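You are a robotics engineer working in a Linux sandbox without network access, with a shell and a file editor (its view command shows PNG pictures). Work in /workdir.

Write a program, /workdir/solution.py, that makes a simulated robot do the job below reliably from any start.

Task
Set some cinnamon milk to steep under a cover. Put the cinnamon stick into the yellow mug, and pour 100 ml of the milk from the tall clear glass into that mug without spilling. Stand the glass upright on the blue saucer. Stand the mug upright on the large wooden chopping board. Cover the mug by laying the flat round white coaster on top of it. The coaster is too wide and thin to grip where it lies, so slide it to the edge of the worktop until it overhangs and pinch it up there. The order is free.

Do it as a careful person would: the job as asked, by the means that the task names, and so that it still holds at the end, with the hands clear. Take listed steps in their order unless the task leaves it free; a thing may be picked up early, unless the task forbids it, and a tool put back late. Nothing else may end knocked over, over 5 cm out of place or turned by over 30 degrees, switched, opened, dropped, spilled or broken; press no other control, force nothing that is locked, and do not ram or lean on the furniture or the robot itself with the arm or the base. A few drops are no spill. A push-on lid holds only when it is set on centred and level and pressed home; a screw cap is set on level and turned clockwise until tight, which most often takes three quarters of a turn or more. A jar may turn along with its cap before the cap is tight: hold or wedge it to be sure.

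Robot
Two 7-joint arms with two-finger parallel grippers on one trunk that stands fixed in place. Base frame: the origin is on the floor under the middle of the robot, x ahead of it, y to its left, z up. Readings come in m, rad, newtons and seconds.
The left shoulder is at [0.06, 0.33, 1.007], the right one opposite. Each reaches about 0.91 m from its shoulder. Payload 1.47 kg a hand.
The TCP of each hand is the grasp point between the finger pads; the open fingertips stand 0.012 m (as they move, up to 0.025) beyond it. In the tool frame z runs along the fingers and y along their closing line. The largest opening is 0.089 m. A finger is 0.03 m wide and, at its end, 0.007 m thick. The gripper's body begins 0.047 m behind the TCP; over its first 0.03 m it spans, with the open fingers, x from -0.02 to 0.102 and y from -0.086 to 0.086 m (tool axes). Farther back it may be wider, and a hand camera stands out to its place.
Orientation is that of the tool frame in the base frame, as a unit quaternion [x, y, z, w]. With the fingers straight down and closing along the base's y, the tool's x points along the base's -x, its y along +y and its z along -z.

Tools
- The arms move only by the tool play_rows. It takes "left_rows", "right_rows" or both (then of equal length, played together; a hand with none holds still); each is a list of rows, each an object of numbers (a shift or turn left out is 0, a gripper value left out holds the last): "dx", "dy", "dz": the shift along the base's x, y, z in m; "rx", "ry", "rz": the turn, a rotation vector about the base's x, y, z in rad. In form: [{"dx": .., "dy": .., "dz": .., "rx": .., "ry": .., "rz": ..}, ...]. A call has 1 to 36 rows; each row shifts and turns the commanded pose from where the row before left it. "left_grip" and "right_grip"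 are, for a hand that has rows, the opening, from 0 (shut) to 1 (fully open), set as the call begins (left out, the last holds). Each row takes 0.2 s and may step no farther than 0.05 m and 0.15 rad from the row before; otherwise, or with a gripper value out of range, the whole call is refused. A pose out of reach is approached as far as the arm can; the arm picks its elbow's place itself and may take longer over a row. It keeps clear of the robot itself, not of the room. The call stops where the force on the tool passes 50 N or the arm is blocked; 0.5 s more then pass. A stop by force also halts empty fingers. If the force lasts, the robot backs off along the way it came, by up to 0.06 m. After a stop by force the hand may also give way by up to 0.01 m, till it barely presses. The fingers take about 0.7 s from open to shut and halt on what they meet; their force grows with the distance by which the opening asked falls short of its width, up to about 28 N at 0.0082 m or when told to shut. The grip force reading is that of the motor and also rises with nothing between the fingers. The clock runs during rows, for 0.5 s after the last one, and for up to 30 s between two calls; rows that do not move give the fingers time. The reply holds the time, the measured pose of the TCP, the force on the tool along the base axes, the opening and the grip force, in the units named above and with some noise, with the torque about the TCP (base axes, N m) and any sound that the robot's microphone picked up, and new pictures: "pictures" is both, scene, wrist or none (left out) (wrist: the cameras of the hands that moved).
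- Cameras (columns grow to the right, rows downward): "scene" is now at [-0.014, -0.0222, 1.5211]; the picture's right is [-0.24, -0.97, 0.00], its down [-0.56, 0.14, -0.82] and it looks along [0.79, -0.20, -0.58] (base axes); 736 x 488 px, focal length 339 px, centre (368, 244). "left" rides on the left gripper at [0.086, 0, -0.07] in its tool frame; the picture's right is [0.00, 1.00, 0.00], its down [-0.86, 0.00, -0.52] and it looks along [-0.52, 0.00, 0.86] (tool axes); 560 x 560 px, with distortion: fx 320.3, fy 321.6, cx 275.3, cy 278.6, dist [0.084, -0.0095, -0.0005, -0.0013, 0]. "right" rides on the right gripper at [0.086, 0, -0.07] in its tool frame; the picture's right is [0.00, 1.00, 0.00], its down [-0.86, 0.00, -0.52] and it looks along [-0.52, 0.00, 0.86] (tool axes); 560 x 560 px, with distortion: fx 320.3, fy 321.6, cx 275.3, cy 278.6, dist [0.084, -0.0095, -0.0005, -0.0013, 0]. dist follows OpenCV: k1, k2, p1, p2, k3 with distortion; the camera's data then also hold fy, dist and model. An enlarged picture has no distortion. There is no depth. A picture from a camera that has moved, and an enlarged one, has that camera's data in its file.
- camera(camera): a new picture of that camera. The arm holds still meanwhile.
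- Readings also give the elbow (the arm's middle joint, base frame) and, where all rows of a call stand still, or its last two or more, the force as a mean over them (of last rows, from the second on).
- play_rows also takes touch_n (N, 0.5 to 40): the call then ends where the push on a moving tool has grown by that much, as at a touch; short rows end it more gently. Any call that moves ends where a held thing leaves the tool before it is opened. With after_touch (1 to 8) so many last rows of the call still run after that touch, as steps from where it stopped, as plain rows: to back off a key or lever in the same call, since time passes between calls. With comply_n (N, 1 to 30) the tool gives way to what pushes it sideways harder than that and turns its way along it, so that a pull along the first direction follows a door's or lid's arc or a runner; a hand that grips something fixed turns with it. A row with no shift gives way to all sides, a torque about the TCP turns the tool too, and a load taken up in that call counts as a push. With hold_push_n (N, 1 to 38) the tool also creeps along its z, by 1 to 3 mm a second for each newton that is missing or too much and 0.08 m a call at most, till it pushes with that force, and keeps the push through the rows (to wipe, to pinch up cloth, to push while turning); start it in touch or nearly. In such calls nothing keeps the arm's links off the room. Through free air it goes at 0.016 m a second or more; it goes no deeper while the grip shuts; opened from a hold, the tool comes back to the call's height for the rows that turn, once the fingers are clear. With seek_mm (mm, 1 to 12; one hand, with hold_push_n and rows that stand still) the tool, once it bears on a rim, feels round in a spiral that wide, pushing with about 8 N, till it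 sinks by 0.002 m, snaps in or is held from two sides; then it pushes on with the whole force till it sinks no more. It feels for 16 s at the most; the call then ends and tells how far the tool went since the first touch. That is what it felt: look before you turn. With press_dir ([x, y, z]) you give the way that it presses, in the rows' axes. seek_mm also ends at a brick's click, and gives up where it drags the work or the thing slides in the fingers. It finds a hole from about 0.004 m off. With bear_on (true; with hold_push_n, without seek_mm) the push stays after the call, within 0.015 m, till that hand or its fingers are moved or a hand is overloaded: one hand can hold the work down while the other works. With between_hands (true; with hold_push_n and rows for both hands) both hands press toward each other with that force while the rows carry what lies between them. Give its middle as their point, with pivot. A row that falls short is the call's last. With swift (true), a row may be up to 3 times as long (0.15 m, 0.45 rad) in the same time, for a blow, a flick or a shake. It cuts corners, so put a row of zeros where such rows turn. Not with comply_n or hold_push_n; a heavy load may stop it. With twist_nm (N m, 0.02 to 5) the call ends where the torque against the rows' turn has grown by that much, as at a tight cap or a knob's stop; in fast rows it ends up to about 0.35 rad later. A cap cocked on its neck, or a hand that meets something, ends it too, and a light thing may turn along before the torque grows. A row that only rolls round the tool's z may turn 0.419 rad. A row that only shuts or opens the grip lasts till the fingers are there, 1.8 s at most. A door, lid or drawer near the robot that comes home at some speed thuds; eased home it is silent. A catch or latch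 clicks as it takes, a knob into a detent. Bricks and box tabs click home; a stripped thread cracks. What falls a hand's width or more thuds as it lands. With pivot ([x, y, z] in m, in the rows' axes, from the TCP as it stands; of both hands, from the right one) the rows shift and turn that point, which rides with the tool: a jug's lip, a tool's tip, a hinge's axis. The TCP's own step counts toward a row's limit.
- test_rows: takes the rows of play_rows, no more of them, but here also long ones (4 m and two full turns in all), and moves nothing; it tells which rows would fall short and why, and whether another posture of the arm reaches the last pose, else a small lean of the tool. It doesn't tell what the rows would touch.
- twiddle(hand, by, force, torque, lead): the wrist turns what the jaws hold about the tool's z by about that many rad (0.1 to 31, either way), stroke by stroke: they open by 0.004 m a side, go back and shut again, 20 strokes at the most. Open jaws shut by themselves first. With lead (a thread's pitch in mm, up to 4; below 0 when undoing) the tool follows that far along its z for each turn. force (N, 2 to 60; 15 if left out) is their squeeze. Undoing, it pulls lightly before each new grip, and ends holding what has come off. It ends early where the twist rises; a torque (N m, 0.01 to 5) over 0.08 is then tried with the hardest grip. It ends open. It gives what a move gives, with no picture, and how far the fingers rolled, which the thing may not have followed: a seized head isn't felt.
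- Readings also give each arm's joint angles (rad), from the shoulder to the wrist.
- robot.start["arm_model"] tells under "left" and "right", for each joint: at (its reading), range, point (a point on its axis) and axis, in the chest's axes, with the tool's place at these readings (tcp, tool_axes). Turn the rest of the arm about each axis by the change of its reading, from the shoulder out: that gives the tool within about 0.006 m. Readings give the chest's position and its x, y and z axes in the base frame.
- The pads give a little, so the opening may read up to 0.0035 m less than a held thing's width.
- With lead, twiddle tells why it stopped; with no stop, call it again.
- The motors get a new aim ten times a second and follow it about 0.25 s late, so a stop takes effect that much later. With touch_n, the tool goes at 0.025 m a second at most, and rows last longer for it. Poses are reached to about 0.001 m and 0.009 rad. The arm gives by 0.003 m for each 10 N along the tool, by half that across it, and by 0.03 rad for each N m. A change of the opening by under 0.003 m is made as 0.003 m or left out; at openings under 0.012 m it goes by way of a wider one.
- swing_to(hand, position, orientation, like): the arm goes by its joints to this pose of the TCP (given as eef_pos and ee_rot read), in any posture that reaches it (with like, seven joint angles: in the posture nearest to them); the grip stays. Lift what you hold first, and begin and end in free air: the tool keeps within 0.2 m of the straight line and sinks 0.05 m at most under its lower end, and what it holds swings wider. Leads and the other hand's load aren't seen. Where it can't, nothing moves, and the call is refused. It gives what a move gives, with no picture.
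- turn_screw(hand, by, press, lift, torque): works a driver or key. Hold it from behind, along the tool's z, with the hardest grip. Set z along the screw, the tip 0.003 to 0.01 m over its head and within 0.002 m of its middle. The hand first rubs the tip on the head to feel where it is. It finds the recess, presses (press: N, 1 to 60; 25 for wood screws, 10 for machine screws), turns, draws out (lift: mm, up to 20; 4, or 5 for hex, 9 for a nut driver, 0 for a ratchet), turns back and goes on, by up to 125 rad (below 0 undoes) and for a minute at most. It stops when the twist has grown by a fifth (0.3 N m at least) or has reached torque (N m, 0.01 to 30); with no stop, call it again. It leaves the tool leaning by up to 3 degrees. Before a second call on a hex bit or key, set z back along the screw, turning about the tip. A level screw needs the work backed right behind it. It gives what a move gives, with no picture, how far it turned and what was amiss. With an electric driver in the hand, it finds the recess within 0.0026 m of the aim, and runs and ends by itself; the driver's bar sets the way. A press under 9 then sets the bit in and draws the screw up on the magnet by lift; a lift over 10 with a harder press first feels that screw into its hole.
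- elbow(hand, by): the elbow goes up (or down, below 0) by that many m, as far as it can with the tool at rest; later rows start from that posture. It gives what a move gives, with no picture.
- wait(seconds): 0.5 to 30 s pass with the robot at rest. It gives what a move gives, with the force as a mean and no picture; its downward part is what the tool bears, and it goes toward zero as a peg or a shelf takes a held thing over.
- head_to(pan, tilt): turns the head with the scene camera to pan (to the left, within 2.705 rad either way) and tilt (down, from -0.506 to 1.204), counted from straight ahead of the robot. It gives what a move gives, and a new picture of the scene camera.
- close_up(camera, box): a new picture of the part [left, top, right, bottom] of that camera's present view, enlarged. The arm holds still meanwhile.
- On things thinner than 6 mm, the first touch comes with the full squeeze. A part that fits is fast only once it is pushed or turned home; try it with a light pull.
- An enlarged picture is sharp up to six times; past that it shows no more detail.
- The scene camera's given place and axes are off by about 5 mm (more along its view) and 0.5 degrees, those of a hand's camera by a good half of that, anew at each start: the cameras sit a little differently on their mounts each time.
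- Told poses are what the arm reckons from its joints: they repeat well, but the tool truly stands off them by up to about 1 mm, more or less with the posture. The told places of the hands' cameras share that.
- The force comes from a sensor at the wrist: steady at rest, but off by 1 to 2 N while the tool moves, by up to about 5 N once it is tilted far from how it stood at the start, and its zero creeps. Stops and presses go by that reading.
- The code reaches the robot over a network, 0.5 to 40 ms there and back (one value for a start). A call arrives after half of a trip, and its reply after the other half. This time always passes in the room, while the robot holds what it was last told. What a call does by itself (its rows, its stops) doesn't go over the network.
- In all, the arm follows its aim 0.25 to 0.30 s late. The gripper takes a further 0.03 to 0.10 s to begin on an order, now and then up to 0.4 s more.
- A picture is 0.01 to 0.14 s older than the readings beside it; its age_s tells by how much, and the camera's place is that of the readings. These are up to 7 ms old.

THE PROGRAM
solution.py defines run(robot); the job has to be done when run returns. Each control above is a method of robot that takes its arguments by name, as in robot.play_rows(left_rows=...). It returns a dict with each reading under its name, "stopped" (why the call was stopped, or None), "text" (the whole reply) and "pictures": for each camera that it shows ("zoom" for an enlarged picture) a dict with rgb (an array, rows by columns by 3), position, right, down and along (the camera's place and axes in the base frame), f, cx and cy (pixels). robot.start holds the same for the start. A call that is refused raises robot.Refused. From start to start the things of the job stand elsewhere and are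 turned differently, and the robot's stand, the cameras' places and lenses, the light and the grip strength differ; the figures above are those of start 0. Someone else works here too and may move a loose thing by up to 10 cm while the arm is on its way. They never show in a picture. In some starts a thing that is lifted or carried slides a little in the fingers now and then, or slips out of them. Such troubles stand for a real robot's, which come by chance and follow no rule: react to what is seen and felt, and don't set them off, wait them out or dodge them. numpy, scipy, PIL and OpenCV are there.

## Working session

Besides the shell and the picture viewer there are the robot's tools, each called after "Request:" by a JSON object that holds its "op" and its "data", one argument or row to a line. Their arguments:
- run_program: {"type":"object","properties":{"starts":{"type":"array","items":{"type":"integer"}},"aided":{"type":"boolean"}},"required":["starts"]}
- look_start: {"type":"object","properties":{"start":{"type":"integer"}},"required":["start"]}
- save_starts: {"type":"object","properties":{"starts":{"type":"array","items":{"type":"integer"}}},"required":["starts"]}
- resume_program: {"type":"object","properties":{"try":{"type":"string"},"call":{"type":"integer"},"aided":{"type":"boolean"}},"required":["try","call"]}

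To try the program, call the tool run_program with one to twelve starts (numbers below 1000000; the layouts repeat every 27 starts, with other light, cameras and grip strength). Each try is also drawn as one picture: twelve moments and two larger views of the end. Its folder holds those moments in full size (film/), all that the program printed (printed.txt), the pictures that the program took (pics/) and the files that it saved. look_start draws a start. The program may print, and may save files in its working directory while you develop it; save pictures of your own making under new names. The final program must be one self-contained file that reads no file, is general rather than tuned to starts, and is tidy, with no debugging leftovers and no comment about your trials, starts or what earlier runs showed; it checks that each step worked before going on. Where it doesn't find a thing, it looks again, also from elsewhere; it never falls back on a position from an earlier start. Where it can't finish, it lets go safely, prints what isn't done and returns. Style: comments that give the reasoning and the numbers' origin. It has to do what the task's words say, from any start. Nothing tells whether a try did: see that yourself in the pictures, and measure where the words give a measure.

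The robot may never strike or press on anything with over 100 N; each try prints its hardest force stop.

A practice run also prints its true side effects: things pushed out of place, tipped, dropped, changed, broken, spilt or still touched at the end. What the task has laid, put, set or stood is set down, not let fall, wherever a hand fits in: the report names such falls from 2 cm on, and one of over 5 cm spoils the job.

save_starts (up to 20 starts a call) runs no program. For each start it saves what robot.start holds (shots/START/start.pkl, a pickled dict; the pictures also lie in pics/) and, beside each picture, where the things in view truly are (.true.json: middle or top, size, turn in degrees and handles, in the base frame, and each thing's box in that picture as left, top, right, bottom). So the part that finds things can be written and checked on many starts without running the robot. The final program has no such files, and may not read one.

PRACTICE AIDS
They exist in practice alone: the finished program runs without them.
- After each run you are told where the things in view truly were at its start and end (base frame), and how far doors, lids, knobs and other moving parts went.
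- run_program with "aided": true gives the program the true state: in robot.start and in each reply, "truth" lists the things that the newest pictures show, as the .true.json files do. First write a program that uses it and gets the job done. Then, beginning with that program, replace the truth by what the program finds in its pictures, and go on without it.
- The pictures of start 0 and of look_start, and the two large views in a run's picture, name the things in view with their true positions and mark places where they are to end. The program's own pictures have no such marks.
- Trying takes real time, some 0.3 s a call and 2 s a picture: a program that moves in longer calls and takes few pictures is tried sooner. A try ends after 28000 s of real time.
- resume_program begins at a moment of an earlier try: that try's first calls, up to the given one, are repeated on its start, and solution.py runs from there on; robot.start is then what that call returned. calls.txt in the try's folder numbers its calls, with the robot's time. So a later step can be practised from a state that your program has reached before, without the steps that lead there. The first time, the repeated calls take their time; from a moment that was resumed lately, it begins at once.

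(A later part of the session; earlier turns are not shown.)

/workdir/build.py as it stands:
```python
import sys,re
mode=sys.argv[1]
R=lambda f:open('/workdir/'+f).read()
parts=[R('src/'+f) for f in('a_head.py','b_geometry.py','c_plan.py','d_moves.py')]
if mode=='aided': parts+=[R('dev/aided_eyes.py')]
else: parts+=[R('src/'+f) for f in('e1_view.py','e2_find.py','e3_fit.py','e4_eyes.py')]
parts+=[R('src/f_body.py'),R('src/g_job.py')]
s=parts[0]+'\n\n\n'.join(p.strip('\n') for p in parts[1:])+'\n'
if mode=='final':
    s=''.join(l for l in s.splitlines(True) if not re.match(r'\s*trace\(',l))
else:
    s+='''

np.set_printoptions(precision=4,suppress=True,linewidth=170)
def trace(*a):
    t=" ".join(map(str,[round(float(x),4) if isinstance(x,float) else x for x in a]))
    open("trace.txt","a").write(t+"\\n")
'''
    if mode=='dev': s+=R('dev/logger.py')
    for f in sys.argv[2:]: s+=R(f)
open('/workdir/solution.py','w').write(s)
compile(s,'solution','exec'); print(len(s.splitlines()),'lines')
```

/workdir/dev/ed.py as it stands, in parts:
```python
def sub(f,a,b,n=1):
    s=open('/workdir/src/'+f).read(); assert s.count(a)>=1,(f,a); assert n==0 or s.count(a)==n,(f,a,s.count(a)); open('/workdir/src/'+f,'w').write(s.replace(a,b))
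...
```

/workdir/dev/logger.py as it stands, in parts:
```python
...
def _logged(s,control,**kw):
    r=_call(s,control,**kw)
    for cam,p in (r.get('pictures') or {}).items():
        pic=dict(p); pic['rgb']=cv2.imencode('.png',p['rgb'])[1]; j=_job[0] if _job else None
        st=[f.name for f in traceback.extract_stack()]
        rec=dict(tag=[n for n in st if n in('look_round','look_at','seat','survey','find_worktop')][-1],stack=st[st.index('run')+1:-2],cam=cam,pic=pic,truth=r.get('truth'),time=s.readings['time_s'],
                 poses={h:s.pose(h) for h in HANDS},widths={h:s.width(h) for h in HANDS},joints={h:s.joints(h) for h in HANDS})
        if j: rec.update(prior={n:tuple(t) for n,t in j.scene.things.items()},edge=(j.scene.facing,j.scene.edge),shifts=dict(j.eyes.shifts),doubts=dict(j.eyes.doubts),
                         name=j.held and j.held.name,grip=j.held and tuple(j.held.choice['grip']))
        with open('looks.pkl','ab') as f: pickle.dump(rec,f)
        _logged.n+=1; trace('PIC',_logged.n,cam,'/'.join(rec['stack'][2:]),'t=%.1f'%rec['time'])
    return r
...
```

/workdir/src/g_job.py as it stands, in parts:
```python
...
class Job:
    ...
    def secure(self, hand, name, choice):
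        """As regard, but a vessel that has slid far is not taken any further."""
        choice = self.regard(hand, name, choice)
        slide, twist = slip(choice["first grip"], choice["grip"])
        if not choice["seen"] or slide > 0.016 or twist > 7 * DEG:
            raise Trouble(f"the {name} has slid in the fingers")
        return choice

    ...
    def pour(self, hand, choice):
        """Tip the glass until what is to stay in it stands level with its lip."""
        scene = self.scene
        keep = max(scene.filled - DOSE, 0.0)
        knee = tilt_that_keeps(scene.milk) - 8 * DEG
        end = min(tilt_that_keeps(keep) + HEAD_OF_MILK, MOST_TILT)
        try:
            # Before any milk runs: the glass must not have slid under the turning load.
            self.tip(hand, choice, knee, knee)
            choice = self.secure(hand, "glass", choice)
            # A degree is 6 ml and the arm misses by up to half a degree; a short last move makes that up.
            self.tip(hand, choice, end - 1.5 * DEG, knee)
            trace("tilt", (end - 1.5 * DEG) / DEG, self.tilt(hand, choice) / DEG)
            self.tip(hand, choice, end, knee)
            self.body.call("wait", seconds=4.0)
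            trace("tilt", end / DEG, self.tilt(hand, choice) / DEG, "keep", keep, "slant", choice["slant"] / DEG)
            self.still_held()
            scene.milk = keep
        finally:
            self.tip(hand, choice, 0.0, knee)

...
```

```bash
cd /workdir; cat src/e3_fit.py src/e4_eyes.py
```

```text
# ---------------------------------------------------------------------------------------------
# Fitting outlines to the fingers and to what they hold; these views are in the tool's frame
# ---------------------------------------------------------------------------------------------

def search_grid(score, start, reaches, rounds, count=7):
    """The parameters that score highest, by ever finer grids; score also gets the grid's pitch."""
    best, reaches = np.array(start, float), np.array(reaches, float)
    unit = np.stack(np.meshgrid(*[np.linspace(-1, 1, count if reach else 1) for reach in reaches]), -1)
    for _ in range(rounds):
        trials = best + unit.reshape(-1, len(best)) * reaches
        values = score(trials, 2 * reaches[0] / (count - 1))
        best, reaches = trials[np.argmax(values)], reaches * 3 / (count - 1)
    return best, float(values.max())


def camera_shift(view):
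    """How far a hand's camera is off its told place, from the outline of its open fingers.

    The view is in the tool's frame. Returns the shift and how well the outline fits, up to 1.
    """
    # The corners of one finger as the camera sees them: along its back, over the tip, down the pad.
    corners = np.array([(0.015, 0.0062, -0.002), (0.015, 0.0062, 0.012), (0.015, 0.0010, 0.012),
                        (0.012, 0.0, 0.012), (-0.013, 0.0, 0.012), (-0.015, 0.0, 0.010),
                        (-0.015, 0.0, -0.020)]) + (0, OPEN / 2, 0)
    shares = np.linspace(0.15, 0.85, 8)[:, None]
    lines = np.array([corners[i] + shares * (corners[i + 1] - corners[i]) for i in (0, 1, 3, 5)])
    lines = np.concatenate([lines, lines[:, ::-1] * (1, -1, 1)])
    way = np.gradient(view.project(lines), axis=1)
    outward = (way[..., ::-1] * (-1, 1) / np.linalg.norm(way, axis=-1, keepdims=True)).reshape(-1, 2)
    grey = view.rgb.mean(-1)
    # Anything well lighter than the black fingers counts alike as background.
    light = ramp(grey, *(np.percentile(grey, 90) * np.array([0.2, 0.5])))

    def score(shifts, pitch):
        pixels = view.project(lines.reshape(-1, 3) - (shifts @ view.axes)[:, None])
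        blur = max(1.0, 0.5 * pitch * view.focal[0] / 0.11)
        smooth = cv2.GaussianBlur(light, (0, 0), blur)
        return (view.sample(smooth, pixels + blur * outward) - view.sample(smooth, pixels - blur * outward)).mean(1)

    shift, value = search_grid(score, np.zeros(3), np.full(3, 0.012), 8)
    return shift, value / 0.6


def snap(view, channel, outline, start, step):
    """The parameters that lay an outline on the nearest steps of a channel, and the share that fits.

    The channel rises by "step" or more toward the outline's right, as one walks along it.
    """
    channel, best = cv2.GaussianBlur(channel, (0, 0), 1.0), np.array(start, float)
    for reach in (12, 6, 3):
        pixels = view.project(outline(best))
        way = np.gradient(pixels, axis=-2)
        across = (way[..., ::-1] * (-1, 1) / np.linalg.norm(way, axis=-1, keepdims=True)).reshape(-1, 2)
        pixels, offsets = pixels.reshape(-1, 2), np.linspace(-reach, reach, 8 * reach + 1)
        probes = pixels[:, None] + offsets[:, None] * across[:, None]
        rises = view.sample(channel, probes + 1.5 * across[:, None]) - view.sample(channel, probes - 1.5 * across[:, None])
        targets = probes[np.arange(len(probes)), rises.argmax(1)]
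        weights = ramp(rises.max(1), 0.3 * step, step) * view.shows(targets)

        def misses(trial):
            return ((view.project(outline(trial)).reshape(-1, 2) - targets) * across).sum(1)

        best = least_squares(lambda trial: weights * misses(trial), best, loss="cauchy", f_scale=reach / 3, x_scale="jac").x
    return best, float(np.mean(weights * (np.abs(misses(best)) < 1.5)))


def best_line(view, lines, labels):
    """Of closely spaced lines, the label of the one that an edge runs along, and the match, up to 1.

    A line is made of arcs that all have to match; the array's shape is (lines, arcs, points, 3).
    """
    # Milk differs most from the worktop, the board and the mug in the blue channel.
    slopes = edges(np.log(view.rgb[..., 2] + 12), view.clear > 0, 0.005)
    pixels = view.project(lines)
    way = np.gradient(pixels, axis=-2)
    way = way[..., ::-1] / np.linalg.norm(way, axis=-1, keepdims=True)
    slopes = view.sample(slopes, pixels)
    match = (((slopes ** 2).sum(-1) - 2 * (slopes * way).sum(-1) ** 2) * view.shows(pixels)).mean(2)
    match = np.maximum(match, 0).prod(1) ** (1 / lines.shape[1])
    near = np.abs(np.arange(len(match)) - np.argmax(match)) < 20
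    weight = np.maximum(match - 0.7 * match.max(), 0) * near
    return float(np.average(labels, weights=weight + 1e-12)), float(match.max())


def seat_in_fingers(view, name, grip):
    """A held vessel's grip as its rim shows it, and how much of the rim fits, up to 1.

    The view is in the tool's frame. Between flat pads a thing can only shift along them and turn
    about their closing line.
    """
    radius, height = (MUG_INNER, MUG_HEIGHT) if name == "mug" else (GLASS_LIP, GLASS_HEIGHT)
    centre = grip.foot + grip.frame[:, 2] * height
    ring = circle(1.0, 0.0, 80) @ grip.frame.T

    def rim(trials, size=radius):
        return size * ring @ np.swapaxes(turn(trials[..., 3:] * (0, 1, 0)), -1, -2) + centre + trials[..., None, :3]

    # The mug's rim is a yellow line; the glass's mirrors the dark gripper. Neither is 25 px wide.
    if name == "mug":
        channel = np.minimum(np.minimum(view.rgb[..., 0], view.rgb[..., 1]) - view.rgb[..., 2], 70)
    else:
        channel = -view.rgb.mean(-1)
    line = ramp(cv2.morphologyEx(cv2.GaussianBlur(channel, (0, 0), 1.0), cv2.MORPH_TOPHAT, np.ones((25, 25))), 10, 60)

    def score(trials, pitch):
        pixels = view.project(rim(trials, radius + 0.001))
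        blur = max(3.0, 0.4 * pitch * view.focal[0] / 0.09)
        return (view.sample(cv2.GaussianBlur(line, (0, 0), blur), pixels) * view.shows(pixels)).mean(1)

    starts = [np.zeros(4)] + [search_grid(score, np.zeros(4), (reach, 0, reach, 10 * reach), 4, 11)[0]
                              for reach in (0.008, 0.045)]
    best, share = max((snap(view, channel, rim, start, 20) for start in starts), key=lambda fit: fit[1])
    tilt = best[3]
    if name == "glass":
        # The rim's facets leave the tilt unsure by 3 degrees; the near edge of the foot settles it.
        tilts = tilt + np.arange(-6, 6, 0.1) * DEG
        sole = circle(GLASS_SOLE, -height, 80)[24:57] @ grip.frame.T
        soles = sole @ np.swapaxes(turn(np.outer(tilts, (0, 1, 0))), 1, 2) + centre + best[:3]
        found, match = best_line(view, soles[:, None], tilts)
        tilt, unsure = (found, 1.5 * DEG) if match > 0.45 else (tilt, 3.5 * DEG)
        tilt *= abs(tilt) > unsure
    frame = turn((0, tilt, 0)) @ grip.frame
    return grip._replace(foot=centre + best[:3] - frame[:, 2] * height, frame=frame), share


def bore(z):
    return np.interp(z, (GLASS_FLOOR, GLASS_HEIGHT), GLASS_BORE)


def volume_under(level, tilt):
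    """The glass's content up to a level surface that crosses its axis at a height, summed in slices."""
    z = np.linspace(GLASS_FLOOR, GLASS_HEIGHT, 400)
    cut = np.clip((z - level) / (bore(z) * max(np.tan(tilt), 0.02)), -1, 1)
    return 1e6 * (GLASS_HEIGHT - GLASS_FLOOR) * np.mean(bore(z) ** 2 * (np.arccos(cut) - cut * np.sqrt(1 - cut ** 2)))


def level_of(volume):
    levels = np.linspace(GLASS_FLOOR, GLASS_HEIGHT, 27)
    return float(np.interp(volume, [volume_under(level, 0.0) for level in levels], levels))


def volume_kept(tilt):
    """What stays in the tipped glass, level with its lip."""
    return volume_under(GLASS_HEIGHT - GLASS_BORE[1] * np.tan(tilt), tilt)


def tilt_that_keeps(volume):
    tilts = np.linspace(MOST_TILT, 0.0, 177)
    return float(np.interp(volume, [volume_kept(tilt) for tilt in tilts], tilts))


def milk_in_glass(view, foot):
    """The volume in a standing glass, and how well its rim and the milk's edge show, up to 1."""
    # The rim gives the glass's place as this very picture has it, whatever the camera's error.
    rim = circle(GLASS_BORE[1] - 0.0005, GLASS_HEIGHT, 80)
    foot, share = snap(view, -view.rgb.mean(-1), lambda trial: trial + rim, foot, 20)
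    # The surface's far and near thirds; its sides run along the wall's outline at any level.
    angles = bearing(foot - view.position) + np.array([[0.0], [np.pi]]) + np.linspace(-60, 60, 50) * DEG
    arcs = np.stack([np.cos(angles), np.sin(angles), 0 * angles], -1)
    levels = np.arange(GLASS_FLOOR, GLASS_HEIGHT - 0.015, 0.0002)
    z = levels[:, None, None, None]
    level, match = best_line(view, foot + bore(z) * arcs + z * UP, levels)
    return volume_under(level, 0.0), min(share, match)
# ---------------------------------------------------------------------------------------------
# Looking
# ---------------------------------------------------------------------------------------------

# "doubt" is how far off the place that was seen may be.
Sighting = namedtuple("Sighting", "thing score doubt")


class Eyes:
    """Takes pictures and keeps the scene up to date with them."""

    def __init__(self, body):
        self.body, self.mounts, self.doubts = body, {}, {}
        self.shifts = {hand: (0.0, np.zeros(3)) for hand in HANDS}     # best fit so far, its shift
        pictures = body.readings["pictures"]
        for hand in HANDS:
            place, frame = body.pose(hand)
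            self.mounts[hand] = {axis: pictures[hand][axis] @ frame for axis in ("right", "down", "along")}
            self.mounts[hand]["position"] = (pictures[hand]["position"] - place) @ frame
        self.scene = self.find_worktop(pictures["scene"])

    def find_worktop(self, picture):
        """The head sees the worktop's white front face, so the outline is that face's lower edge."""
        for pan in (0.0, 0.7, -0.7, None):
            facing, edge, length = front_edge(View(picture), TOP - TOP_THICKNESS,
                                              Patch((0.5, 0.0), 0.0, (0.5, 0.9), 0.005),
                                              np.arange(-70, 71) * DEG)
            trace("edge", facing / DEG, edge, length)
            if length > 0.3:
                return Scene(facing, edge)
            if pan is not None:
                picture = self.body.call("head_to", pan=pan, tilt=0.8)["pictures"]["scene"]
        raise Trouble("the worktop's edge is not to be seen")

    # ----- taking pictures -----

    def calibrated(self, hand):
        return self.shifts[hand][0] > 0.5

    def hand_views(self, hand):
        """A new picture of a hand's camera, as views in the base's frame and in the tool's."""
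        picture, width = self.body.picture(hand), self.body.width(hand)
        mounted = {**picture, **self.mounts[hand]}
        if width > OPEN - 0.002 and self.shifts[hand][0] < 0.7:
            shift, fit = camera_shift(View(mounted))
            trace("shift", hand, shift, fit)
            if fit > max(self.shifts[hand][0], 0.4):
                self.shifts[hand] = fit, shift
        view, near = View(picture, self.shifts[hand][1]), View(mounted, self.shifts[hand][1])
        # The gripper's white body fills the picture from 37 degrees under its middle.
        near.clear[int(near.centre[1] + near.focal[1] * np.tan(37 * DEG)):] = 0
        view.clear = near.clear.copy()
        for side in (-1, 1):
            view.clear *= 1 - near.silhouette(np.array(
                [(x, side * (width / 2 + out), fingertip(width) + z) for x in (-0.017, 0.017)
                 for out, z in ((0.0, 0.001), (0.008, 0.001), (0.0, -0.07), (0.035, -0.07))]))
        view.error = (0.001 if self.calibrated(hand) else 0.005), 0.006
        return view, near

    def head_views(self, patch):
        """The head's picture toward a patch of the worktop, whole and enlarged."""
        way = patch.middle + UP * TOP - HEAD
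        tilt = min(np.arctan2(-way[2], flat(way)), 1.2)
        whole = View(self.body.call("head_to", pan=bearing(way), tilt=tilt)["pictures"]["scene"])
        pixels = whole.project(patch.points[::5, ::5] + UP * (TOP + 0.04)).reshape(-1, 2)
        box = np.clip([pixels.min(0), pixels.max(0)], 0, whole.rgb.shape[1::-1]).astype(int)
        enlarged = self.body.call("close_up", camera="scene", box=box.ravel().tolist())["pictures"]["zoom"]
        return whole, View(enlarged)

    # ----- reading them -----

    def handicap(self, view, name, patch, z):
        """What is taken off a thing's score in each cell of a patch, if it is to rest at a height."""
        scene = self.scene
        # Nothing rests with its middle before the edge, or could be reached 0.52 behind it.
        ruled_out = np.abs(patch.points @ scene.inward - scene.edge - 0.255) > 0.265
        ruled_out |= scene.ground(name, patch.points) != z
        # The mouth of the mug or the glass passes for a wider ring that lies further down.
        for other in ("mug", "glass"):
            if name in ("coaster", "glass") and name != other and scene.knows(other) and z < TOP + 0.05:
                ray = scene.things[other].foot + UP * FINDERS[other].height - view.position
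                ghost = view.position + ray * (z + FINDERS[name].height - view.position[2]) / ray[2]
                ruled_out |= flat(patch.points - ghost) < 0.02
        if name not in scene.things:
            return 1.0 * ruled_out
        return ruled_out + 0.08 * ramp(flat(patch.points - scene.things[name].foot), 0, 0.1)

    def sight(self, view, name, middle, half_sizes, finder=None):
        """The best candidate for a thing on a patch of the worktop, or None if there is none to believe."""
        scene, finder = self.scene, finder or FINDERS[name]
        patch, known = Patch(middle, scene.facing, half_sizes, finder.cell), scene.things.get(name)
        (place, yaw, score), z = max(
            ((finder.find(view, patch, z, self.handicap(view, name, patch, z), known and known.yaw), z)
             for z in np.unique(scene.ground(name, patch.points))), key=lambda found: found[0][2])
        way = at_height(place, z + finder.height) - view.position
        distance = np.linalg.norm(way)
        doubt = (view.error[0] + view.error[1] * distance) * distance / max(-way[2], 1e-3)
        trace("  sight", name, score, doubt, place, z)
        if score < finder.least:
            return None
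        unmoved = known and flat(place - known.foot) < finder.slack
        return Sighting(known if unmoved else Thing(at_height(place, z), yaw), score, doubt)

    def sight_near(self, view, name, finder=None):
        """Someone may have moved a thing by 0.10 since it was last seen."""
        reach = 0.11 + (0.25 if name == "board" else 0.08)
        return self.sight(view, name, self.scene.things[name].foot, (reach, reach), finder)

    def adopt(self, name, sighting):
        """Take a sighting over, unless it only agrees with a much sharper one. Returns the change."""
        known, doubt = self.scene.things.get(name), self.doubts.get(name, 1.0)
        change = flat(sighting.thing.foot - known.foot) if known else 1.0
        self.scene.missing.discard(name)
        if sighting.doubt > 1.5 * doubt and change < 1.5 * (sighting.doubt + doubt):
            return 0.0
        self.scene.things[name], self.doubts[name] = sighting.thing, sighting.doubt
        return change

    def expect(self, name, thing):
        """Note where the robot itself has put a thing, until a look tells better."""
        self.scene.things[name], self.doubts[name] = thing, 0.01

    def take_in(self, view, names, anywhere=()):
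        """Update the things that clearly show in a hand's view, and return their names.

        Those listed as "anywhere" are looked for all over the view, the others near their places.
        """
        scene, seen = self.scene, set()
        for name in names:
            if name in anywhere:
                aim = view.position + view.axes[2] * (TOP - view.position[2]) / view.axes[2, 2]
                sighting = self.sight(view, name, aim + scene.inward * (0.24 - scene.depth(aim)),
                                      (0.45, 0.6) if name == "board" else (0.33, 0.4))
            elif view.shows(view.project(scene.things[name].foot[None] + UP * FINDERS[name].height)):
                sighting = self.sight_near(view, name)
            else:
                continue
            if sighting and sighting.score > FINDERS[name].least + 0.08 and sighting.doubt < 0.02:
                self.adopt(name, sighting)
                seen.add(name)
        if "mug" in seen and stick_shows_in(view, scene.things["mug"].foot):
            scene.spice()
            seen.add("stick")
        if "coaster" in seen and scene.covered():
            seen |= {"mug"}
        return seen

    def refine_edge(self, view, near):
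        """From over the worktop, its outline is the top's own edge, and sharper than the head saw it."""
        scene = self.scene
        if scene.depth(view.position) > 0.02:
            patch = Patch(near - scene.inward * scene.depth(near), scene.facing, (0.03, 0.22), 0.002)
            _, edge, length = front_edge(view, TOP, patch, [scene.facing])
            trace("  edge", edge, length)
            if length > 0.06:
                scene.edge = edge

    # ----- what the job asks for -----

    def survey(self):
        """Look along the whole worktop with the head. Returns the names of the things that are seen."""
        scene, seen = self.scene, set()
        middles = [scene.inward * (scene.edge + 0.22) + scene.leftward * aside
                   for aside in (-0.6, -0.2, 0.2, 0.6)]
        views = [self.head_views(Patch(middle, scene.facing, (0.28, 0.29), 0.01)) for middle in middles]
        for name in FINDERS:
            sightings = [self.sight(whole, name, middle, (0.3, 0.55)) if name == "board"
                         else self.sight(enlarged, name, middle, (0.3, 0.3))
                         for middle, (whole, enlarged) in zip(middles, views)]
            if any(sightings) and not (name == "stick" and scene.spiced):
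                self.adopt(name, max(filter(None, sightings), key=lambda sighting: sighting.score))
                seen.add(name)
        return seen

    def look_round(self, hand, wanted=()):
        """Take in all that an empty hand's camera shows; the wanted things may be anywhere."""
        view, _ = self.hand_views(hand)
        return self.take_in(view, [name for name in FINDERS if name in wanted or name in self.scene.things], wanted)

    def look_at(self, hand, name, held=None):
        """Look for a thing near its place, with the head if the hand's camera does not show it.

        Returns by how much its place has changed, or None if neither camera shows it. "held" is
        the name of what the hand holds and the grip on it.
        """
        scene, finder = self.scene, FINDERS[name]
        view, near = self.hand_views(hand)
        if held and held[0] in SIDE_GRIPS:
            # The mug hides what is behind it; so does the glass, as far up as the milk stands.
            radius, height = ((MUG_RADIUS, MUG_HEIGHT) if held[0] == "mug"
                              else (GLASS_RADIUS, level_of(scene.milk) + 0.003))
            hull = np.vstack([circle(radius, 0.0, 16), circle(radius, height, 16)])
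            view.clear *= 1 - near.silhouette(hull @ held[1].frame.T + held[1].foot)
            finder = SAUCER_GLIMPSE if name == "saucer" else finder
        sighting = self.sight_near(view, name, finder)
        if not sighting:
            foot, reach = scene.things[name].foot, 0.36 if name == "board" else 0.19
            sighting = self.sight_near(self.head_views(Patch(foot, 0.0, (reach, reach), 0.01))[1], name)
        change = sighting and self.adopt(name, sighting)
        if name == "coaster":
            self.refine_edge(view, scene.things[name].foot)
        if not held:
            self.take_in(view, [other for other in FINDERS if other != name and other in scene.things])
            if name == "mug" and stick_shows_in(view, scene.things["mug"].foot):
                scene.spice()
        return change

    def gauge(self, hand):
        """Measure the milk in the glass that stands before a hand. Returns whether it showed."""
        scene = self.scene
        volume, match = milk_in_glass(self.hand_views(hand)[0], scene.things["glass"].foot)
        trace("gauge", volume, match)
        # The milk's edge matches by 0.55 or more, other lines in the glass by 0.45 at most.
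        if match > 0.48:
            scene.filled, scene.milk = scene.filled or volume, volume
        return match > 0.48

    def seat(self, hand, name, grip):
        """How a held vessel sits in the fingers, or None if its rim does not show."""
        seated, share = seat_in_fingers(self.hand_views(hand)[1], name, grip)
        trace("  seat", name, share, (seated.foot - grip.foot) @ grip.frame, turn_between(grip.frame, seated.frame)[1] / DEG)
        return seated if share > 0.3 else None
```

```bash
cd /workdir/dev; cat ed.py; python - <<'E'
from ed import *
sub('g_job.py','''            choice = self.secure(hand, "glass", choice)
            # A degree is 6 ml''','''            choice = {**choice, "grip": self.secure(hand, "glass", choice)["grip"]}
            # A degree is 6 ml''')
s=open('logger.py').read().replace("'seat','survey'","'seat','gauge','survey'")
open('logger.py','w').write(s)
E
cd ..; python build.py dev; ls runs | tail -5; ls dev
```

```text
def sub(f,a,b,n=1):
    s=open('/workdir/src/'+f).read(); assert s.count(a)>=1,(f,a); assert n==0 or s.count(a)==n,(f,a,s.count(a)); open('/workdir/src/'+f,'w').write(s.replace(a,b))
def between(f,a,b,new):
    s=open('/workdir/src/'+f).read(); i=s.index(a); j=s.index(b,i) if b else len(s); open('/workdir/src/'+f,'w').write(s[:i]+new+s[j:])
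2243 lines
021_start0
021_start4
022_start0
023_start4
024_start4
__pycache__
aided_eyes.py
ed.py
exp_spill.py
exp_weigh.py
kin0.py
lay.py
layouts.pkl
logger.py
m2.py
meas.py
mont.py
plantest.py
plantest2.py
q.py
shifts.pkl
solution_021.py
solution_aided_017.py
src_021
t1.py
t10.py
t11.py
t12.py
t13.py
t14.py
t15.pkl
t15.py
t16.py
t17.py
t18.py
t19.py
t2.py
t20.py
t21.py
t22.py
t23.py
t24.py
t25.py
t26.py
t27.py
t3.py
t4.py
t5.py
t6.py
t7.py
t8.py
t9.py
vis.py
```

Request:
{"op": "run_program", "data": {
  "starts": [0,4,1,2],
  "aided": true
}}

```text
start 0: the program ran to its end; ended at 345 s after 164 calls; force stops 0; side effects: none; picture: runs/025_start0/film.png
truly, at the start (base frame, m): cinnamon stick middle [0.726, -0.132, 0.915], turned 39.0 degrees; yellow mug middle [0.73, -0.339, 0.956], turned 99.0 degrees; tall glass middle [0.78, 0.113, 0.98], turned 17.0 degrees; saucer middle [0.555, 0.144, 0.919], turned -108.0 degrees; large chopping board top [0.715, -0.585, 0.928], turned 0.0 degrees; coaster middle [0.536, -0.153, 0.913], turned 73.0 degrees
truly, at the end (base frame, m): tall glass middle [0.553, 0.141, 0.986], turned 41.0 degrees; saucer middle [0.555, 0.144, 0.919], turned -107.0 degrees
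Trouble: swing_to was refused: it found no way there; nothing moved.
Done: 95 ml of milk steep under the coaster.

start 4: the program ran to its end; ended at 478 s after 237 calls; force stops 0; side effects: none; picture: runs/025_start4/film.png
truly, at the start (base frame, m): cinnamon stick middle [0.634, 0.536, 0.915], turned -120.0 degrees; yellow mug middle [0.779, 0.2, 0.956], turned 0.0 degrees; tall glass middle [0.709, 0.318, 0.98], turned -64.0 degrees; saucer middle [0.57, 0.372, 0.919], turned 18.0 degrees; large chopping board top [0.715, -0.085, 0.928], turned 0.0 degrees; coaster middle [0.598, 0.181, 0.913], turned 14.0 degrees
truly, at the end (base frame, m): yellow mug middle [0.642, -0.035, 0.974], turned 0.0 degrees; tall glass middle [0.575, 0.382, 0.986], turned -142.0 degrees; saucer middle [0.57, 0.372, 0.919], turned 18.0 degrees; coaster middle [0.621, -0.032, 1.024], turned 2.0 degrees
truly, parts that move: island top drawer slides from 0 (shut) to 430 (open) mm: 0 at the start, 0 to 0 on the way, 0 at the end; island cupboard door turns from 0 (shut) to 105 (open) degrees: 0 at the start, 0 to 0 on the way, 0 at the end
Trouble: the jaws shut to 0.000 m, which is not the stick.
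Done: 95 ml of milk steep under the coaster.

start 1: the program ran to its end; ended at 367 s after 167 calls; force stops 0; side effects: none; picture: runs/025_start1/film.png
truly, at the start (base frame, m): cinnamon stick middle [0.564, 0.344, 0.915], turned 24.0 degrees; yellow mug middle [0.732, 0.154, 0.956], turned 84.0 degrees; tall glass middle [0.712, 0.396, 0.98], turned 106.0 degrees; saucer middle [0.544, 0.568, 0.919], turned -177.0 degrees; large chopping board top [0.715, -0.085, 0.928], turned 0.0 degrees; coaster middle [0.59, 0.194, 0.913], turned -78.0 degrees
truly, at the end (base frame, m): yellow mug middle [0.624, -0.014, 0.974], turned 84.0 degrees; tall glass middle [0.543, 0.559, 0.986], turned 127.0 degrees; saucer middle [0.544, 0.568, 0.919], turned -177.0 degrees; coaster middle [0.624, -0.038, 1.024], turned -117.0 degrees
truly, parts that move: island top drawer slides from 0 (shut) to 430 (open) mm: 0 at the start, 0 to 0 on the way, 0 at the end; island cupboard door turns from 0 (shut) to 105 (open) degrees: 0 at the start, 0 to 0 on the way, 0 at the end
Done: 94 ml of milk steep under the coaster.

start 2: the program ran to its end; ended at 260 s after 120 calls; force stops 0; side effects: none; picture: runs/025_start2/film.png
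truly, at the start (base frame, m): cinnamon stick middle [0.746, 0.281, 0.915], turned -75.0 degrees; yellow mug middle [0.779, 0.15, 0.956], turned 0.0 degrees; tall glass middle [0.697, 0.536, 0.98], turned 164.0 degrees; saucer middle [0.641, 0.365, 0.919], turned 89.0 degrees; large chopping board top [0.715, -0.135, 0.928], turned 0.0 degrees; coaster middle [0.602, 0.123, 0.913], turned 85.0 degrees
truly, at the end (base frame, m): cinnamon stick middle [0.746, 0.281, 0.915], turned -75.0 degrees; yellow mug middle [0.631, -0.078, 0.974], turned -3.0 degrees; tall glass middle [0.643, 0.35, 0.986], turned 104.0 degrees; saucer middle [0.641, 0.365, 0.919], turned 89.0 degrees; coaster middle [0.502, 0.126, 0.913], turned 88.0 degrees
truly, parts that move: island top drawer slides from 0 (shut) to 430 (open) mm: 0 at the start, 0 to 0 on the way, 0 at the end
Not done: the glass is not on the saucer; the stick is not in the mug; the mug is not covered.
```

```bash
cd /workdir; for s in 0 4 1 2; do echo "=== $s"; grep -v "^  sight\|^PIC\|^shift" runs/025_start$s/trace.txt | cut -c1-200; done
```

```text
=== 0
edge 0.0 0.4748 0.6224
TROUBLE swing_to was refused: it found no way there; nothing moved 23.3
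begin left 0.0894 [-0.3149  0.4574  0.8931  1.403   0.3843  0.7136 -0.9532] 1
begin right 0.1086 [-0.25   -0.1156  0.1283  1.8994  0.9692  0.8944 -1.3388] 1
STEP mug_to_board 49.1
begin right 1.6859 [-0.6284  0.0992  0.1907  1.7963  1.3124  1.1091 -1.7682] 1
grip mug 0.0784 25.3
  seat mug 1.0 [ 0.0046  0.0001 -0.0033] -0.5917
  seat mug 1.0 [0. 0. 0.] 0.0245
convey mug False 79.4 [-0.1, 0.5, -2.2] 25.1
  seat mug 1.0 [-0.0002 -0.0001 -0.0001] -0.1619
stood mug [ 0.     -0.0004 -0.0016] [-0.1, 0.9, 0.2]
STEP pour_milk 93.7
begin right 2.6747 [ 0.1941  0.2795  0.2285  1.6009  1.3251  0.6064 -1.6016] 1
gauge 156.2006 0.6514
grip glass 0.0584 27.3
  seat glass 0.65 [ 0.0025  0.0005 -0.0003] 0.0
  seat glass 0.7 [0. 0. 0.] 0.0
convey glass False 145.6 [0.0, 0.1, -2.9] 27.1
  seat glass 0.7107 [-0.     -0.0001 -0.0003] 0.0
  seat glass 0.683 [-0. -0. -0.] 0.0
tilt 75.8875 75.831
tilt 77.3875 77.4621 keep 56.2006 slant -45.0
  seat glass 0.7577 [-0.0001 -0.      0.    ] 0.0
convey glass False 203.6 [-0.1, -0.3, -2.1] 27.8
  seat glass 0.7 [ 0.0001 -0.      0.0003] 0.0
stood glass [0.0004 0.0003 0.0004] [-0.3, 0.1, 0.7]
gauge 61.6985 0.63
STEP stick_to_mug 215.7
begin right 1.121 [ 0.1354 -0.0121  0.0367  1.7531  0.4222  0.8514 -0.7144] 1
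stick touch [-0.0004  0.0003 -0.0001] [0.2, 0.0, 1.5]
grip stick 0.0116 28.1
stick in False [ 0.     -0.0001 -0.0006] [0.3, 0.0, 0.4]
STEP slide_coaster 250.9
begin right 1.6461 [-0.0537 -0.1722  0.3588  1.6578  0.0604  1.6452 -0.0539] 1
  edge 0.473 0.2073
press [ 0.0003 -0.0002 -0.0011] [0.1, -0.3, 0.8]
drawn None [ 0.0022 -0.0006 -0.0008] [2.7, -0.6, 5.2]
begin right 0.0658 [ 1.361  -1.4131 -0.3934  2.6162 -1.0862  1.2019  0.8069] 1
STEP cover_mug 276.7
begin right 1.3408 [ 1.2734 -0.4695 -0.022   2.5393 -1.5642  1.6037  0.4993] 1
grip coaster 0.0071 27.6
laid True [ 0.0003 -0.0001 -0.0005] [0.4, -0.3, 0.9]
begin left 0.0703 [-0.209  -1.1644  0.3481  2.627   0.7862  0.7873 -0.5789] 1
begin right 0.0894 [-0.9928 -0.5537  0.8342  2.1509 -0.3525  0.6609  0.9751] 1
END 344.6 cpu 40.5828 {'board': [0.7349, -0.5899, 0.91], 'saucer': [0.5533, 0.1444, 0.91], 'mug': [0.6746, -0.5412, 0.928], 'glass': [0.5525, 0.1405, 0.915], 'coaster': [0.6742, -0.5364, 1.02]}
=== 4
edge 0.0 0.4698 0.5173
begin left 0.1036 [-0.1855 -0.2279  0.5816  1.9852 -0.7972  0.7976  1.2565] 1
begin right 0.0587 [-0.1289  0.5338  1.0875  1.4582 -0.9044  0.5295  0.531 ] 1
STEP mug_to_board 32.6
begin left 1.4281 [-0.3182  0.0394  0.7509  1.8904 -1.4578  0.7353  1.7103] 1
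grip mug 0.0779 24.6
  seat mug 1.0 [ 0.     -0.0001 -0.0011] -0.5737
  seat mug 1.0 [-0.  0.  0.] 0.01
convey mug False 69.3 [-0.4, 0.1, -3.3] 24.5
  seat mug 1.0 [0. 0. 0.] 0.0339
stood mug [ 0.0004 -0.0001 -0.0009] [0.9, -0.2, -1.2]
STEP pour_milk 80.9
begin left 1.8872 [-0.2585 -0.1602  0.006   2.0929  1.4432  0.742  -1.7318] 2
gauge 149.2133 0.6818
grip glass 0.0571 23.5
  seat glass 0.666 [-0.0008 -0.0003  0.0021] 0.0
  seat glass 0.6299 [-0.0001  0.     -0.0001] 0.0
convey glass False 120.2 [-0.4, -1.0, -4.0] 23.0
  seat glass 0.7375 [ 0. -0.  0.] 0.0
  seat glass 0.6763 [-0.0017  0.0005 -0.0003] 0.0
tilt 76.8574 76.7748
tilt 78.3574 78.3657 keep 49.2133 slant -28.0
  seat glass 0.6836 [-0.0019  0.0006 -0.    ] 0.0
convey glass False 163.8 [-0.8, -1.3, -3.2] 22.2
  seat glass 0.6058 [-0.  0.  0.] 0.0
stood glass [ 0.     -0.0002  0.0029] [-0.9, -1.6, -0.5]
gauge 60.457 0.7425
STEP pour_milk 176.1
begin left 1.8232 [-0.4248 -0.3555 -0.2284  2.2502  1.2268  1.2136 -1.8065] 1
gauge 60.5041 0.785
grip glass 0.0575 25.3
  seat glass 0.6164 [-0.0001 -0.0006  0.0024] 0.0
  seat glass 0.6734 [-0.      0.     -0.0001] 0.0
convey glass False 213.3 [-0.6, -1.0, -2.7] 25.1
  seat glass 0.7243 [ 0.      0.     -0.0001] 0.0
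  seat glass 0.6523 [-0.0004  0.0002 -0.    ] 0.0
tilt 76.8574 77.0122
tilt 78.3574 77.9654 keep 49.2133 slant -28.0
  seat glass 0.7125 [-0.0008  0.0003 -0.    ] 0.0
convey glass False 252.6 [-0.3, -1.6, -3.0] 25.5
  seat glass 0.7381 [-0.0001  0.0001 -0.0003] 0.0
convey glass False 254.9 [-0.5, -1.7, -2.9] 24.5
  seat glass 0.6845 [ 0. -0.  0.] 0.0
convey glass False 257.2 [-0.8, -1.3, -2.9] 25.1
  seat glass 0.6439 [ 0.0001 -0.      0.0002] 0.0
stood glass [ 0.0001 -0.0003  0.0025] [-1.1, -1.7, -0.5]
gauge 54.2249 0.725
STEP stick_to_mug 269.1
begin left 1.8426 [-1.9427 -0.7551  1.0839  1.6749  0.6116  1.5624  0.2379] 1
stick touch [-0.0003 -0.0001  0.0001] [-0.2, 0.3, 0.4]
grip stick 0.0 22.8
TROUBLE the jaws shut to 0.000 m, which is not the stick 285.9
begin left 0.0807 [-0.3494 -1.1718  0.1718  2.6868  0.4031  0.684  -0.2998] 1
begin left 0.062 [-0.2971 -0.6636  0.7164  2.29    0.9866  0.54   -0.698 ] 1
STEP stick_to_mug 316.1
begin left 2.0658 [-0.3454 -0.0931  0.1177  1.7387 -0.3597  1.1625  0.878 ] 1
stick touch [-0.     -0.0001  0.0004] [0.0, 0.5, 0.4]
grip stick 0.0115 27.7
stick in False [-0.0004  0.0003 -0.0005] [-0.2, -0.8, -0.7]
STEP slide_coaster 355.3
begin left 1.3531 [ 0.6788 -0.1728 -0.3578  1.6581 -0.0604  1.6455  0.0543] 1
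  edge 0.4763 0.1563
press [-0.0005 -0.0005 -0.0005] [-0.4, -0.3, -0.1]
drawn None [ 0.0025 -0.0007 -0.0006] [3.0, 0.6, 6.1]
begin left 0.0646 [ 1.2966 -1.4336 -0.374   2.6249 -1.0707  1.2193  0.803 ] 1
STEP glass_to_saucer 382.1
NOWAY
begin left 0.0803 [-0.3457 -1.1615  0.1736  2.6838  0.4042  0.6764 -0.3001] 1
begin left 0.0589 [-0.2797 -0.677   0.7022  2.3022  0.9856  0.5456 -0.6977] 1
STEP cover_mug 406.3
begin right 1.0492 [ 0.6025  0.0472  0.7256  2.0426 -1.8093  1.2231  0.5426] 1
grip coaster 0.0071 27.7
laid True [0.0006 0.0005 0.    ] [0.1, 0.9, 0.3]
begin left 0.0804 [-0.3474 -1.1631  0.1733  2.6843  0.404   0.6775 -0.3001] 1
begin left 0.0587 [-0.2784 -0.6794  0.6996  2.3045  0.9853  0.5466 -0.6976] 1
END 478.0 cpu 61.0011 {'board': [0.7247, -0.0846, 0.91], 'saucer': [0.5692, 0.3723, 0.91], 'mug': [0.6228, -0.0332, 0.928], 'glass': [0.5761, 0.3834, 0.915], 'coaster': [0.6217, -0.0321, 1.02]}
=== 1
edge -1.0 0.4686 0.5
begin left 0.1036 [-0.203  -0.2178  0.5923  1.975  -0.801   0.7983  1.2569] 1
begin right 0.0545 [-0.1092  0.5586  1.0879  1.4282 -0.9254  0.5467  0.5331] 1
begin left 0.0798 [-0.2999 -1.164   0.1727  2.684   0.4036  0.6786 -0.3003] 1
STEP mug_to_board 42.3
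begin right 2.2627 [ 0.4493  0.3613 -0.0564  1.5458  1.7292  0.7397 -1.898 ] 1
grip mug 0.078 21.3
  seat mug 1.0 [ 0.0004  0.0002 -0.0013] -0.305
  seat mug 1.0 [-0.0001 -0.     -0.    ] -0.0727
convey mug False 75.9 [0.3, -0.2, -3.4] 21.9
  seat mug 1.0 [-0.0003 -0.      0.    ] -0.1574
stood mug [ 0.0002  0.0003 -0.0012] [0.4, -0.1, -0.7]
STEP pour_milk 89.6
begin left 2.4649 [ 0.5073  0.047  -0.1801  1.855  -1.3228  1.125   1.781 ] 1
gauge 166.7085 0.6635
grip glass 0.0597 25.2
  seat glass 0.7388 [-0.0003 -0.0001  0.0007] 0.0
  seat glass 0.7382 [-0.0001 -0.      0.    ] 0.0
convey glass False 146.4 [-0.4, -1.4, -1.7] 25.1
  seat glass 0.8256 [ 0.  0. -0.] 0.0
  seat glass 0.7011 [ 0. -0. -0.] 0.0
tilt 74.4795 74.7331
tilt 75.9795 75.9515 keep 66.7085 slant 28.0
  seat glass 0.8526 [-0.0003 -0.0001 -0.0009] 0.0
convey glass False 201.9 [1.3, 3.8, -1.9] 25.2
  seat glass 0.7275 [ 0.0001 -0.0002 -0.0005] 0.0
stood glass [-0.0007  0.      0.0023] [1.3, 3.7, -1.8]
gauge 72.3613 0.7907
STEP stick_to_mug 213.7
begin right 1.0927 [ 1.1679  0.0813 -0.1627  1.7291 -0.6148  0.661   0.8769] 1
stick touch [-0.0003  0.0007  0.    ] [0.5, -0.4, 1.1]
grip stick 0.0117 24.7
stick in False [ 0.0002  0.0005 -0.0001] [0.4, -0.3, 0.1]
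STEP slide_coaster 260.7
begin left 1.487 [-0.163  -0.1727  0.3574  1.6576  0.0603  1.6458 -0.0543] 1
  edge 0.471 0.1245
press [ 0.0002 -0.0004 -0.0008] [0.2, 0.7, 0.6]
drawn None [ 0.0021  0.0003 -0.0006] [3.4, -0.3, 5.2]
begin left 0.0708 [ 1.2691 -1.4492 -0.3581  2.6305 -1.0581  1.2336  0.7999] 1
STEP cover_mug 293.8
begin right 1.1693 [ 0.4738 -0.0761  0.7405  2.1302 -1.9104  0.9565  0.6306] 1
grip coaster 0.0072 25.3
laid True [-0.0001  0.0002 -0.0001] [0.8, -0.4, 0.9]
begin left 0.0814 [-0.0889 -1.063  -0.2604  2.6331 -0.5614  0.638   0.4122] 1
begin right 0.0663 [-0.271  -0.7797  0.5966  2.3938  0.9564  0.586  -0.6811] 1
END 367.2 cpu 40.3539 {'board': [0.7223, -0.0824, 0.91], 'saucer': [0.5417, 0.5672, 0.91], 'mug': [0.6232, -0.0345, 0.928], 'glass': [0.5431, 0.5586, 0.915], 'coaster': [0.6239, -0.0372, 1.02]}
=== 2
edge 0.0 0.4635 0.4598
begin left 0.1034 [-0.1314 -0.2353  0.5727  1.992  -0.7941  0.7975  1.2553] 1
begin right 0.0808 [-0.3317  0.5364  1.2839  1.5636 -1.009   0.5486  0.6067] 1
STEP mug_to_board 35.0
begin left 1.6051 [-0.2145  0.0747  0.7296  1.8582 -1.4729  0.7516  1.7054] 1
grip mug 0.0784 25.2
  seat mug 1.0 [-0.0009  0.0002  0.0002] -0.8174
  seat mug 1.0 [-0.  0.  0.] -0.0159
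convey mug False 72.2 [-0.1, -0.2, -2.7] 25.5
  seat mug 1.0 [-0.0012 -0.     -0.0013] -0.8141
stood mug [ 0.0003 -0.0004  0.0004] [0.3, 0.0, -0.3]
STEP pour_milk 83.4
begin left 1.8999 [-1.9138  1.0254  1.7612  1.9023 -0.109   0.5473 -0.9704] 2
gauge 133.6424 0.7676
grip glass 0.0576 25.1
  seat glass 0.7783 [-0.0024  0.0004  0.0011] 0.0
  seat glass 0.7675 [-0.0002 -0.     -0.    ] 0.0
convey glass False 132.8 [-0.6, -0.1, -3.2] 24.1
  seat glass 0.9375 [ 0.0005 -0.0003 -0.0082] 0.0
  seat glass 0.775 [ 0. -0.  0.] 0.0
tilt 79.1587 79.0114
tilt 80.6587 80.8512 keep 33.6424 slant -28.0
  seat glass 0.975 [0.0106 0.0004 0.0013] 5.8886
convey glass False 178.2 [-0.2, -0.1, -2.2] 24.1
  seat glass 0.95 [-0. -0.  0.] 0.0
stood glass [0.0003 0.0005 0.0035] [-0.1, 0.5, 0.9]
gauge 24.1731 0.8387
STEP glass_to_saucer 191.4
NOWAY
STEP stick_to_mug 191.4
NOWAY
STEP slide_coaster 191.4
begin left 1.378 [-0.0505 -0.1727  0.358   1.6579  0.0605  1.6456 -0.0541] 2
  edge 0.475 0.1795
press [ 0.0015  0.     -0.0005] [0.3, 0.1, 0.5]
drawn None [ 0.0038 -0.0001 -0.0007] [2.5, 0.1, 5.4]
begin right 0.0654 [-0.3659 -0.9349  0.7857  2.3138  1.2656  0.8342 -0.8459] 1
STEP glass_to_saucer 223.6
NOWAY
STEP stick_to_mug 223.6
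NOWAY
begin right 0.0601 [ 0.0477  0.5408  1.0873  1.4494 -0.9102  0.5346  0.5315] 1
begin right 0.0872 [ 1.5124 -1.0899 -0.6663  2.4262 -1.2491  0.9502  0.8466] 1
STEP glass_to_saucer 253.7
NOWAY
STEP stick_to_mug 253.7
NOWAY
END 260.2 cpu 35.6864 {'board': [0.7133, -0.1251, 0.91], 'saucer': [0.6401, 0.3615, 0.91], 'mug': [0.6112, -0.0791, 0.928], 'glass': [0.6425, 0.3464, 0.915], 'coaster': [0.5013, 0.1233, 0.91], 'stick'
```

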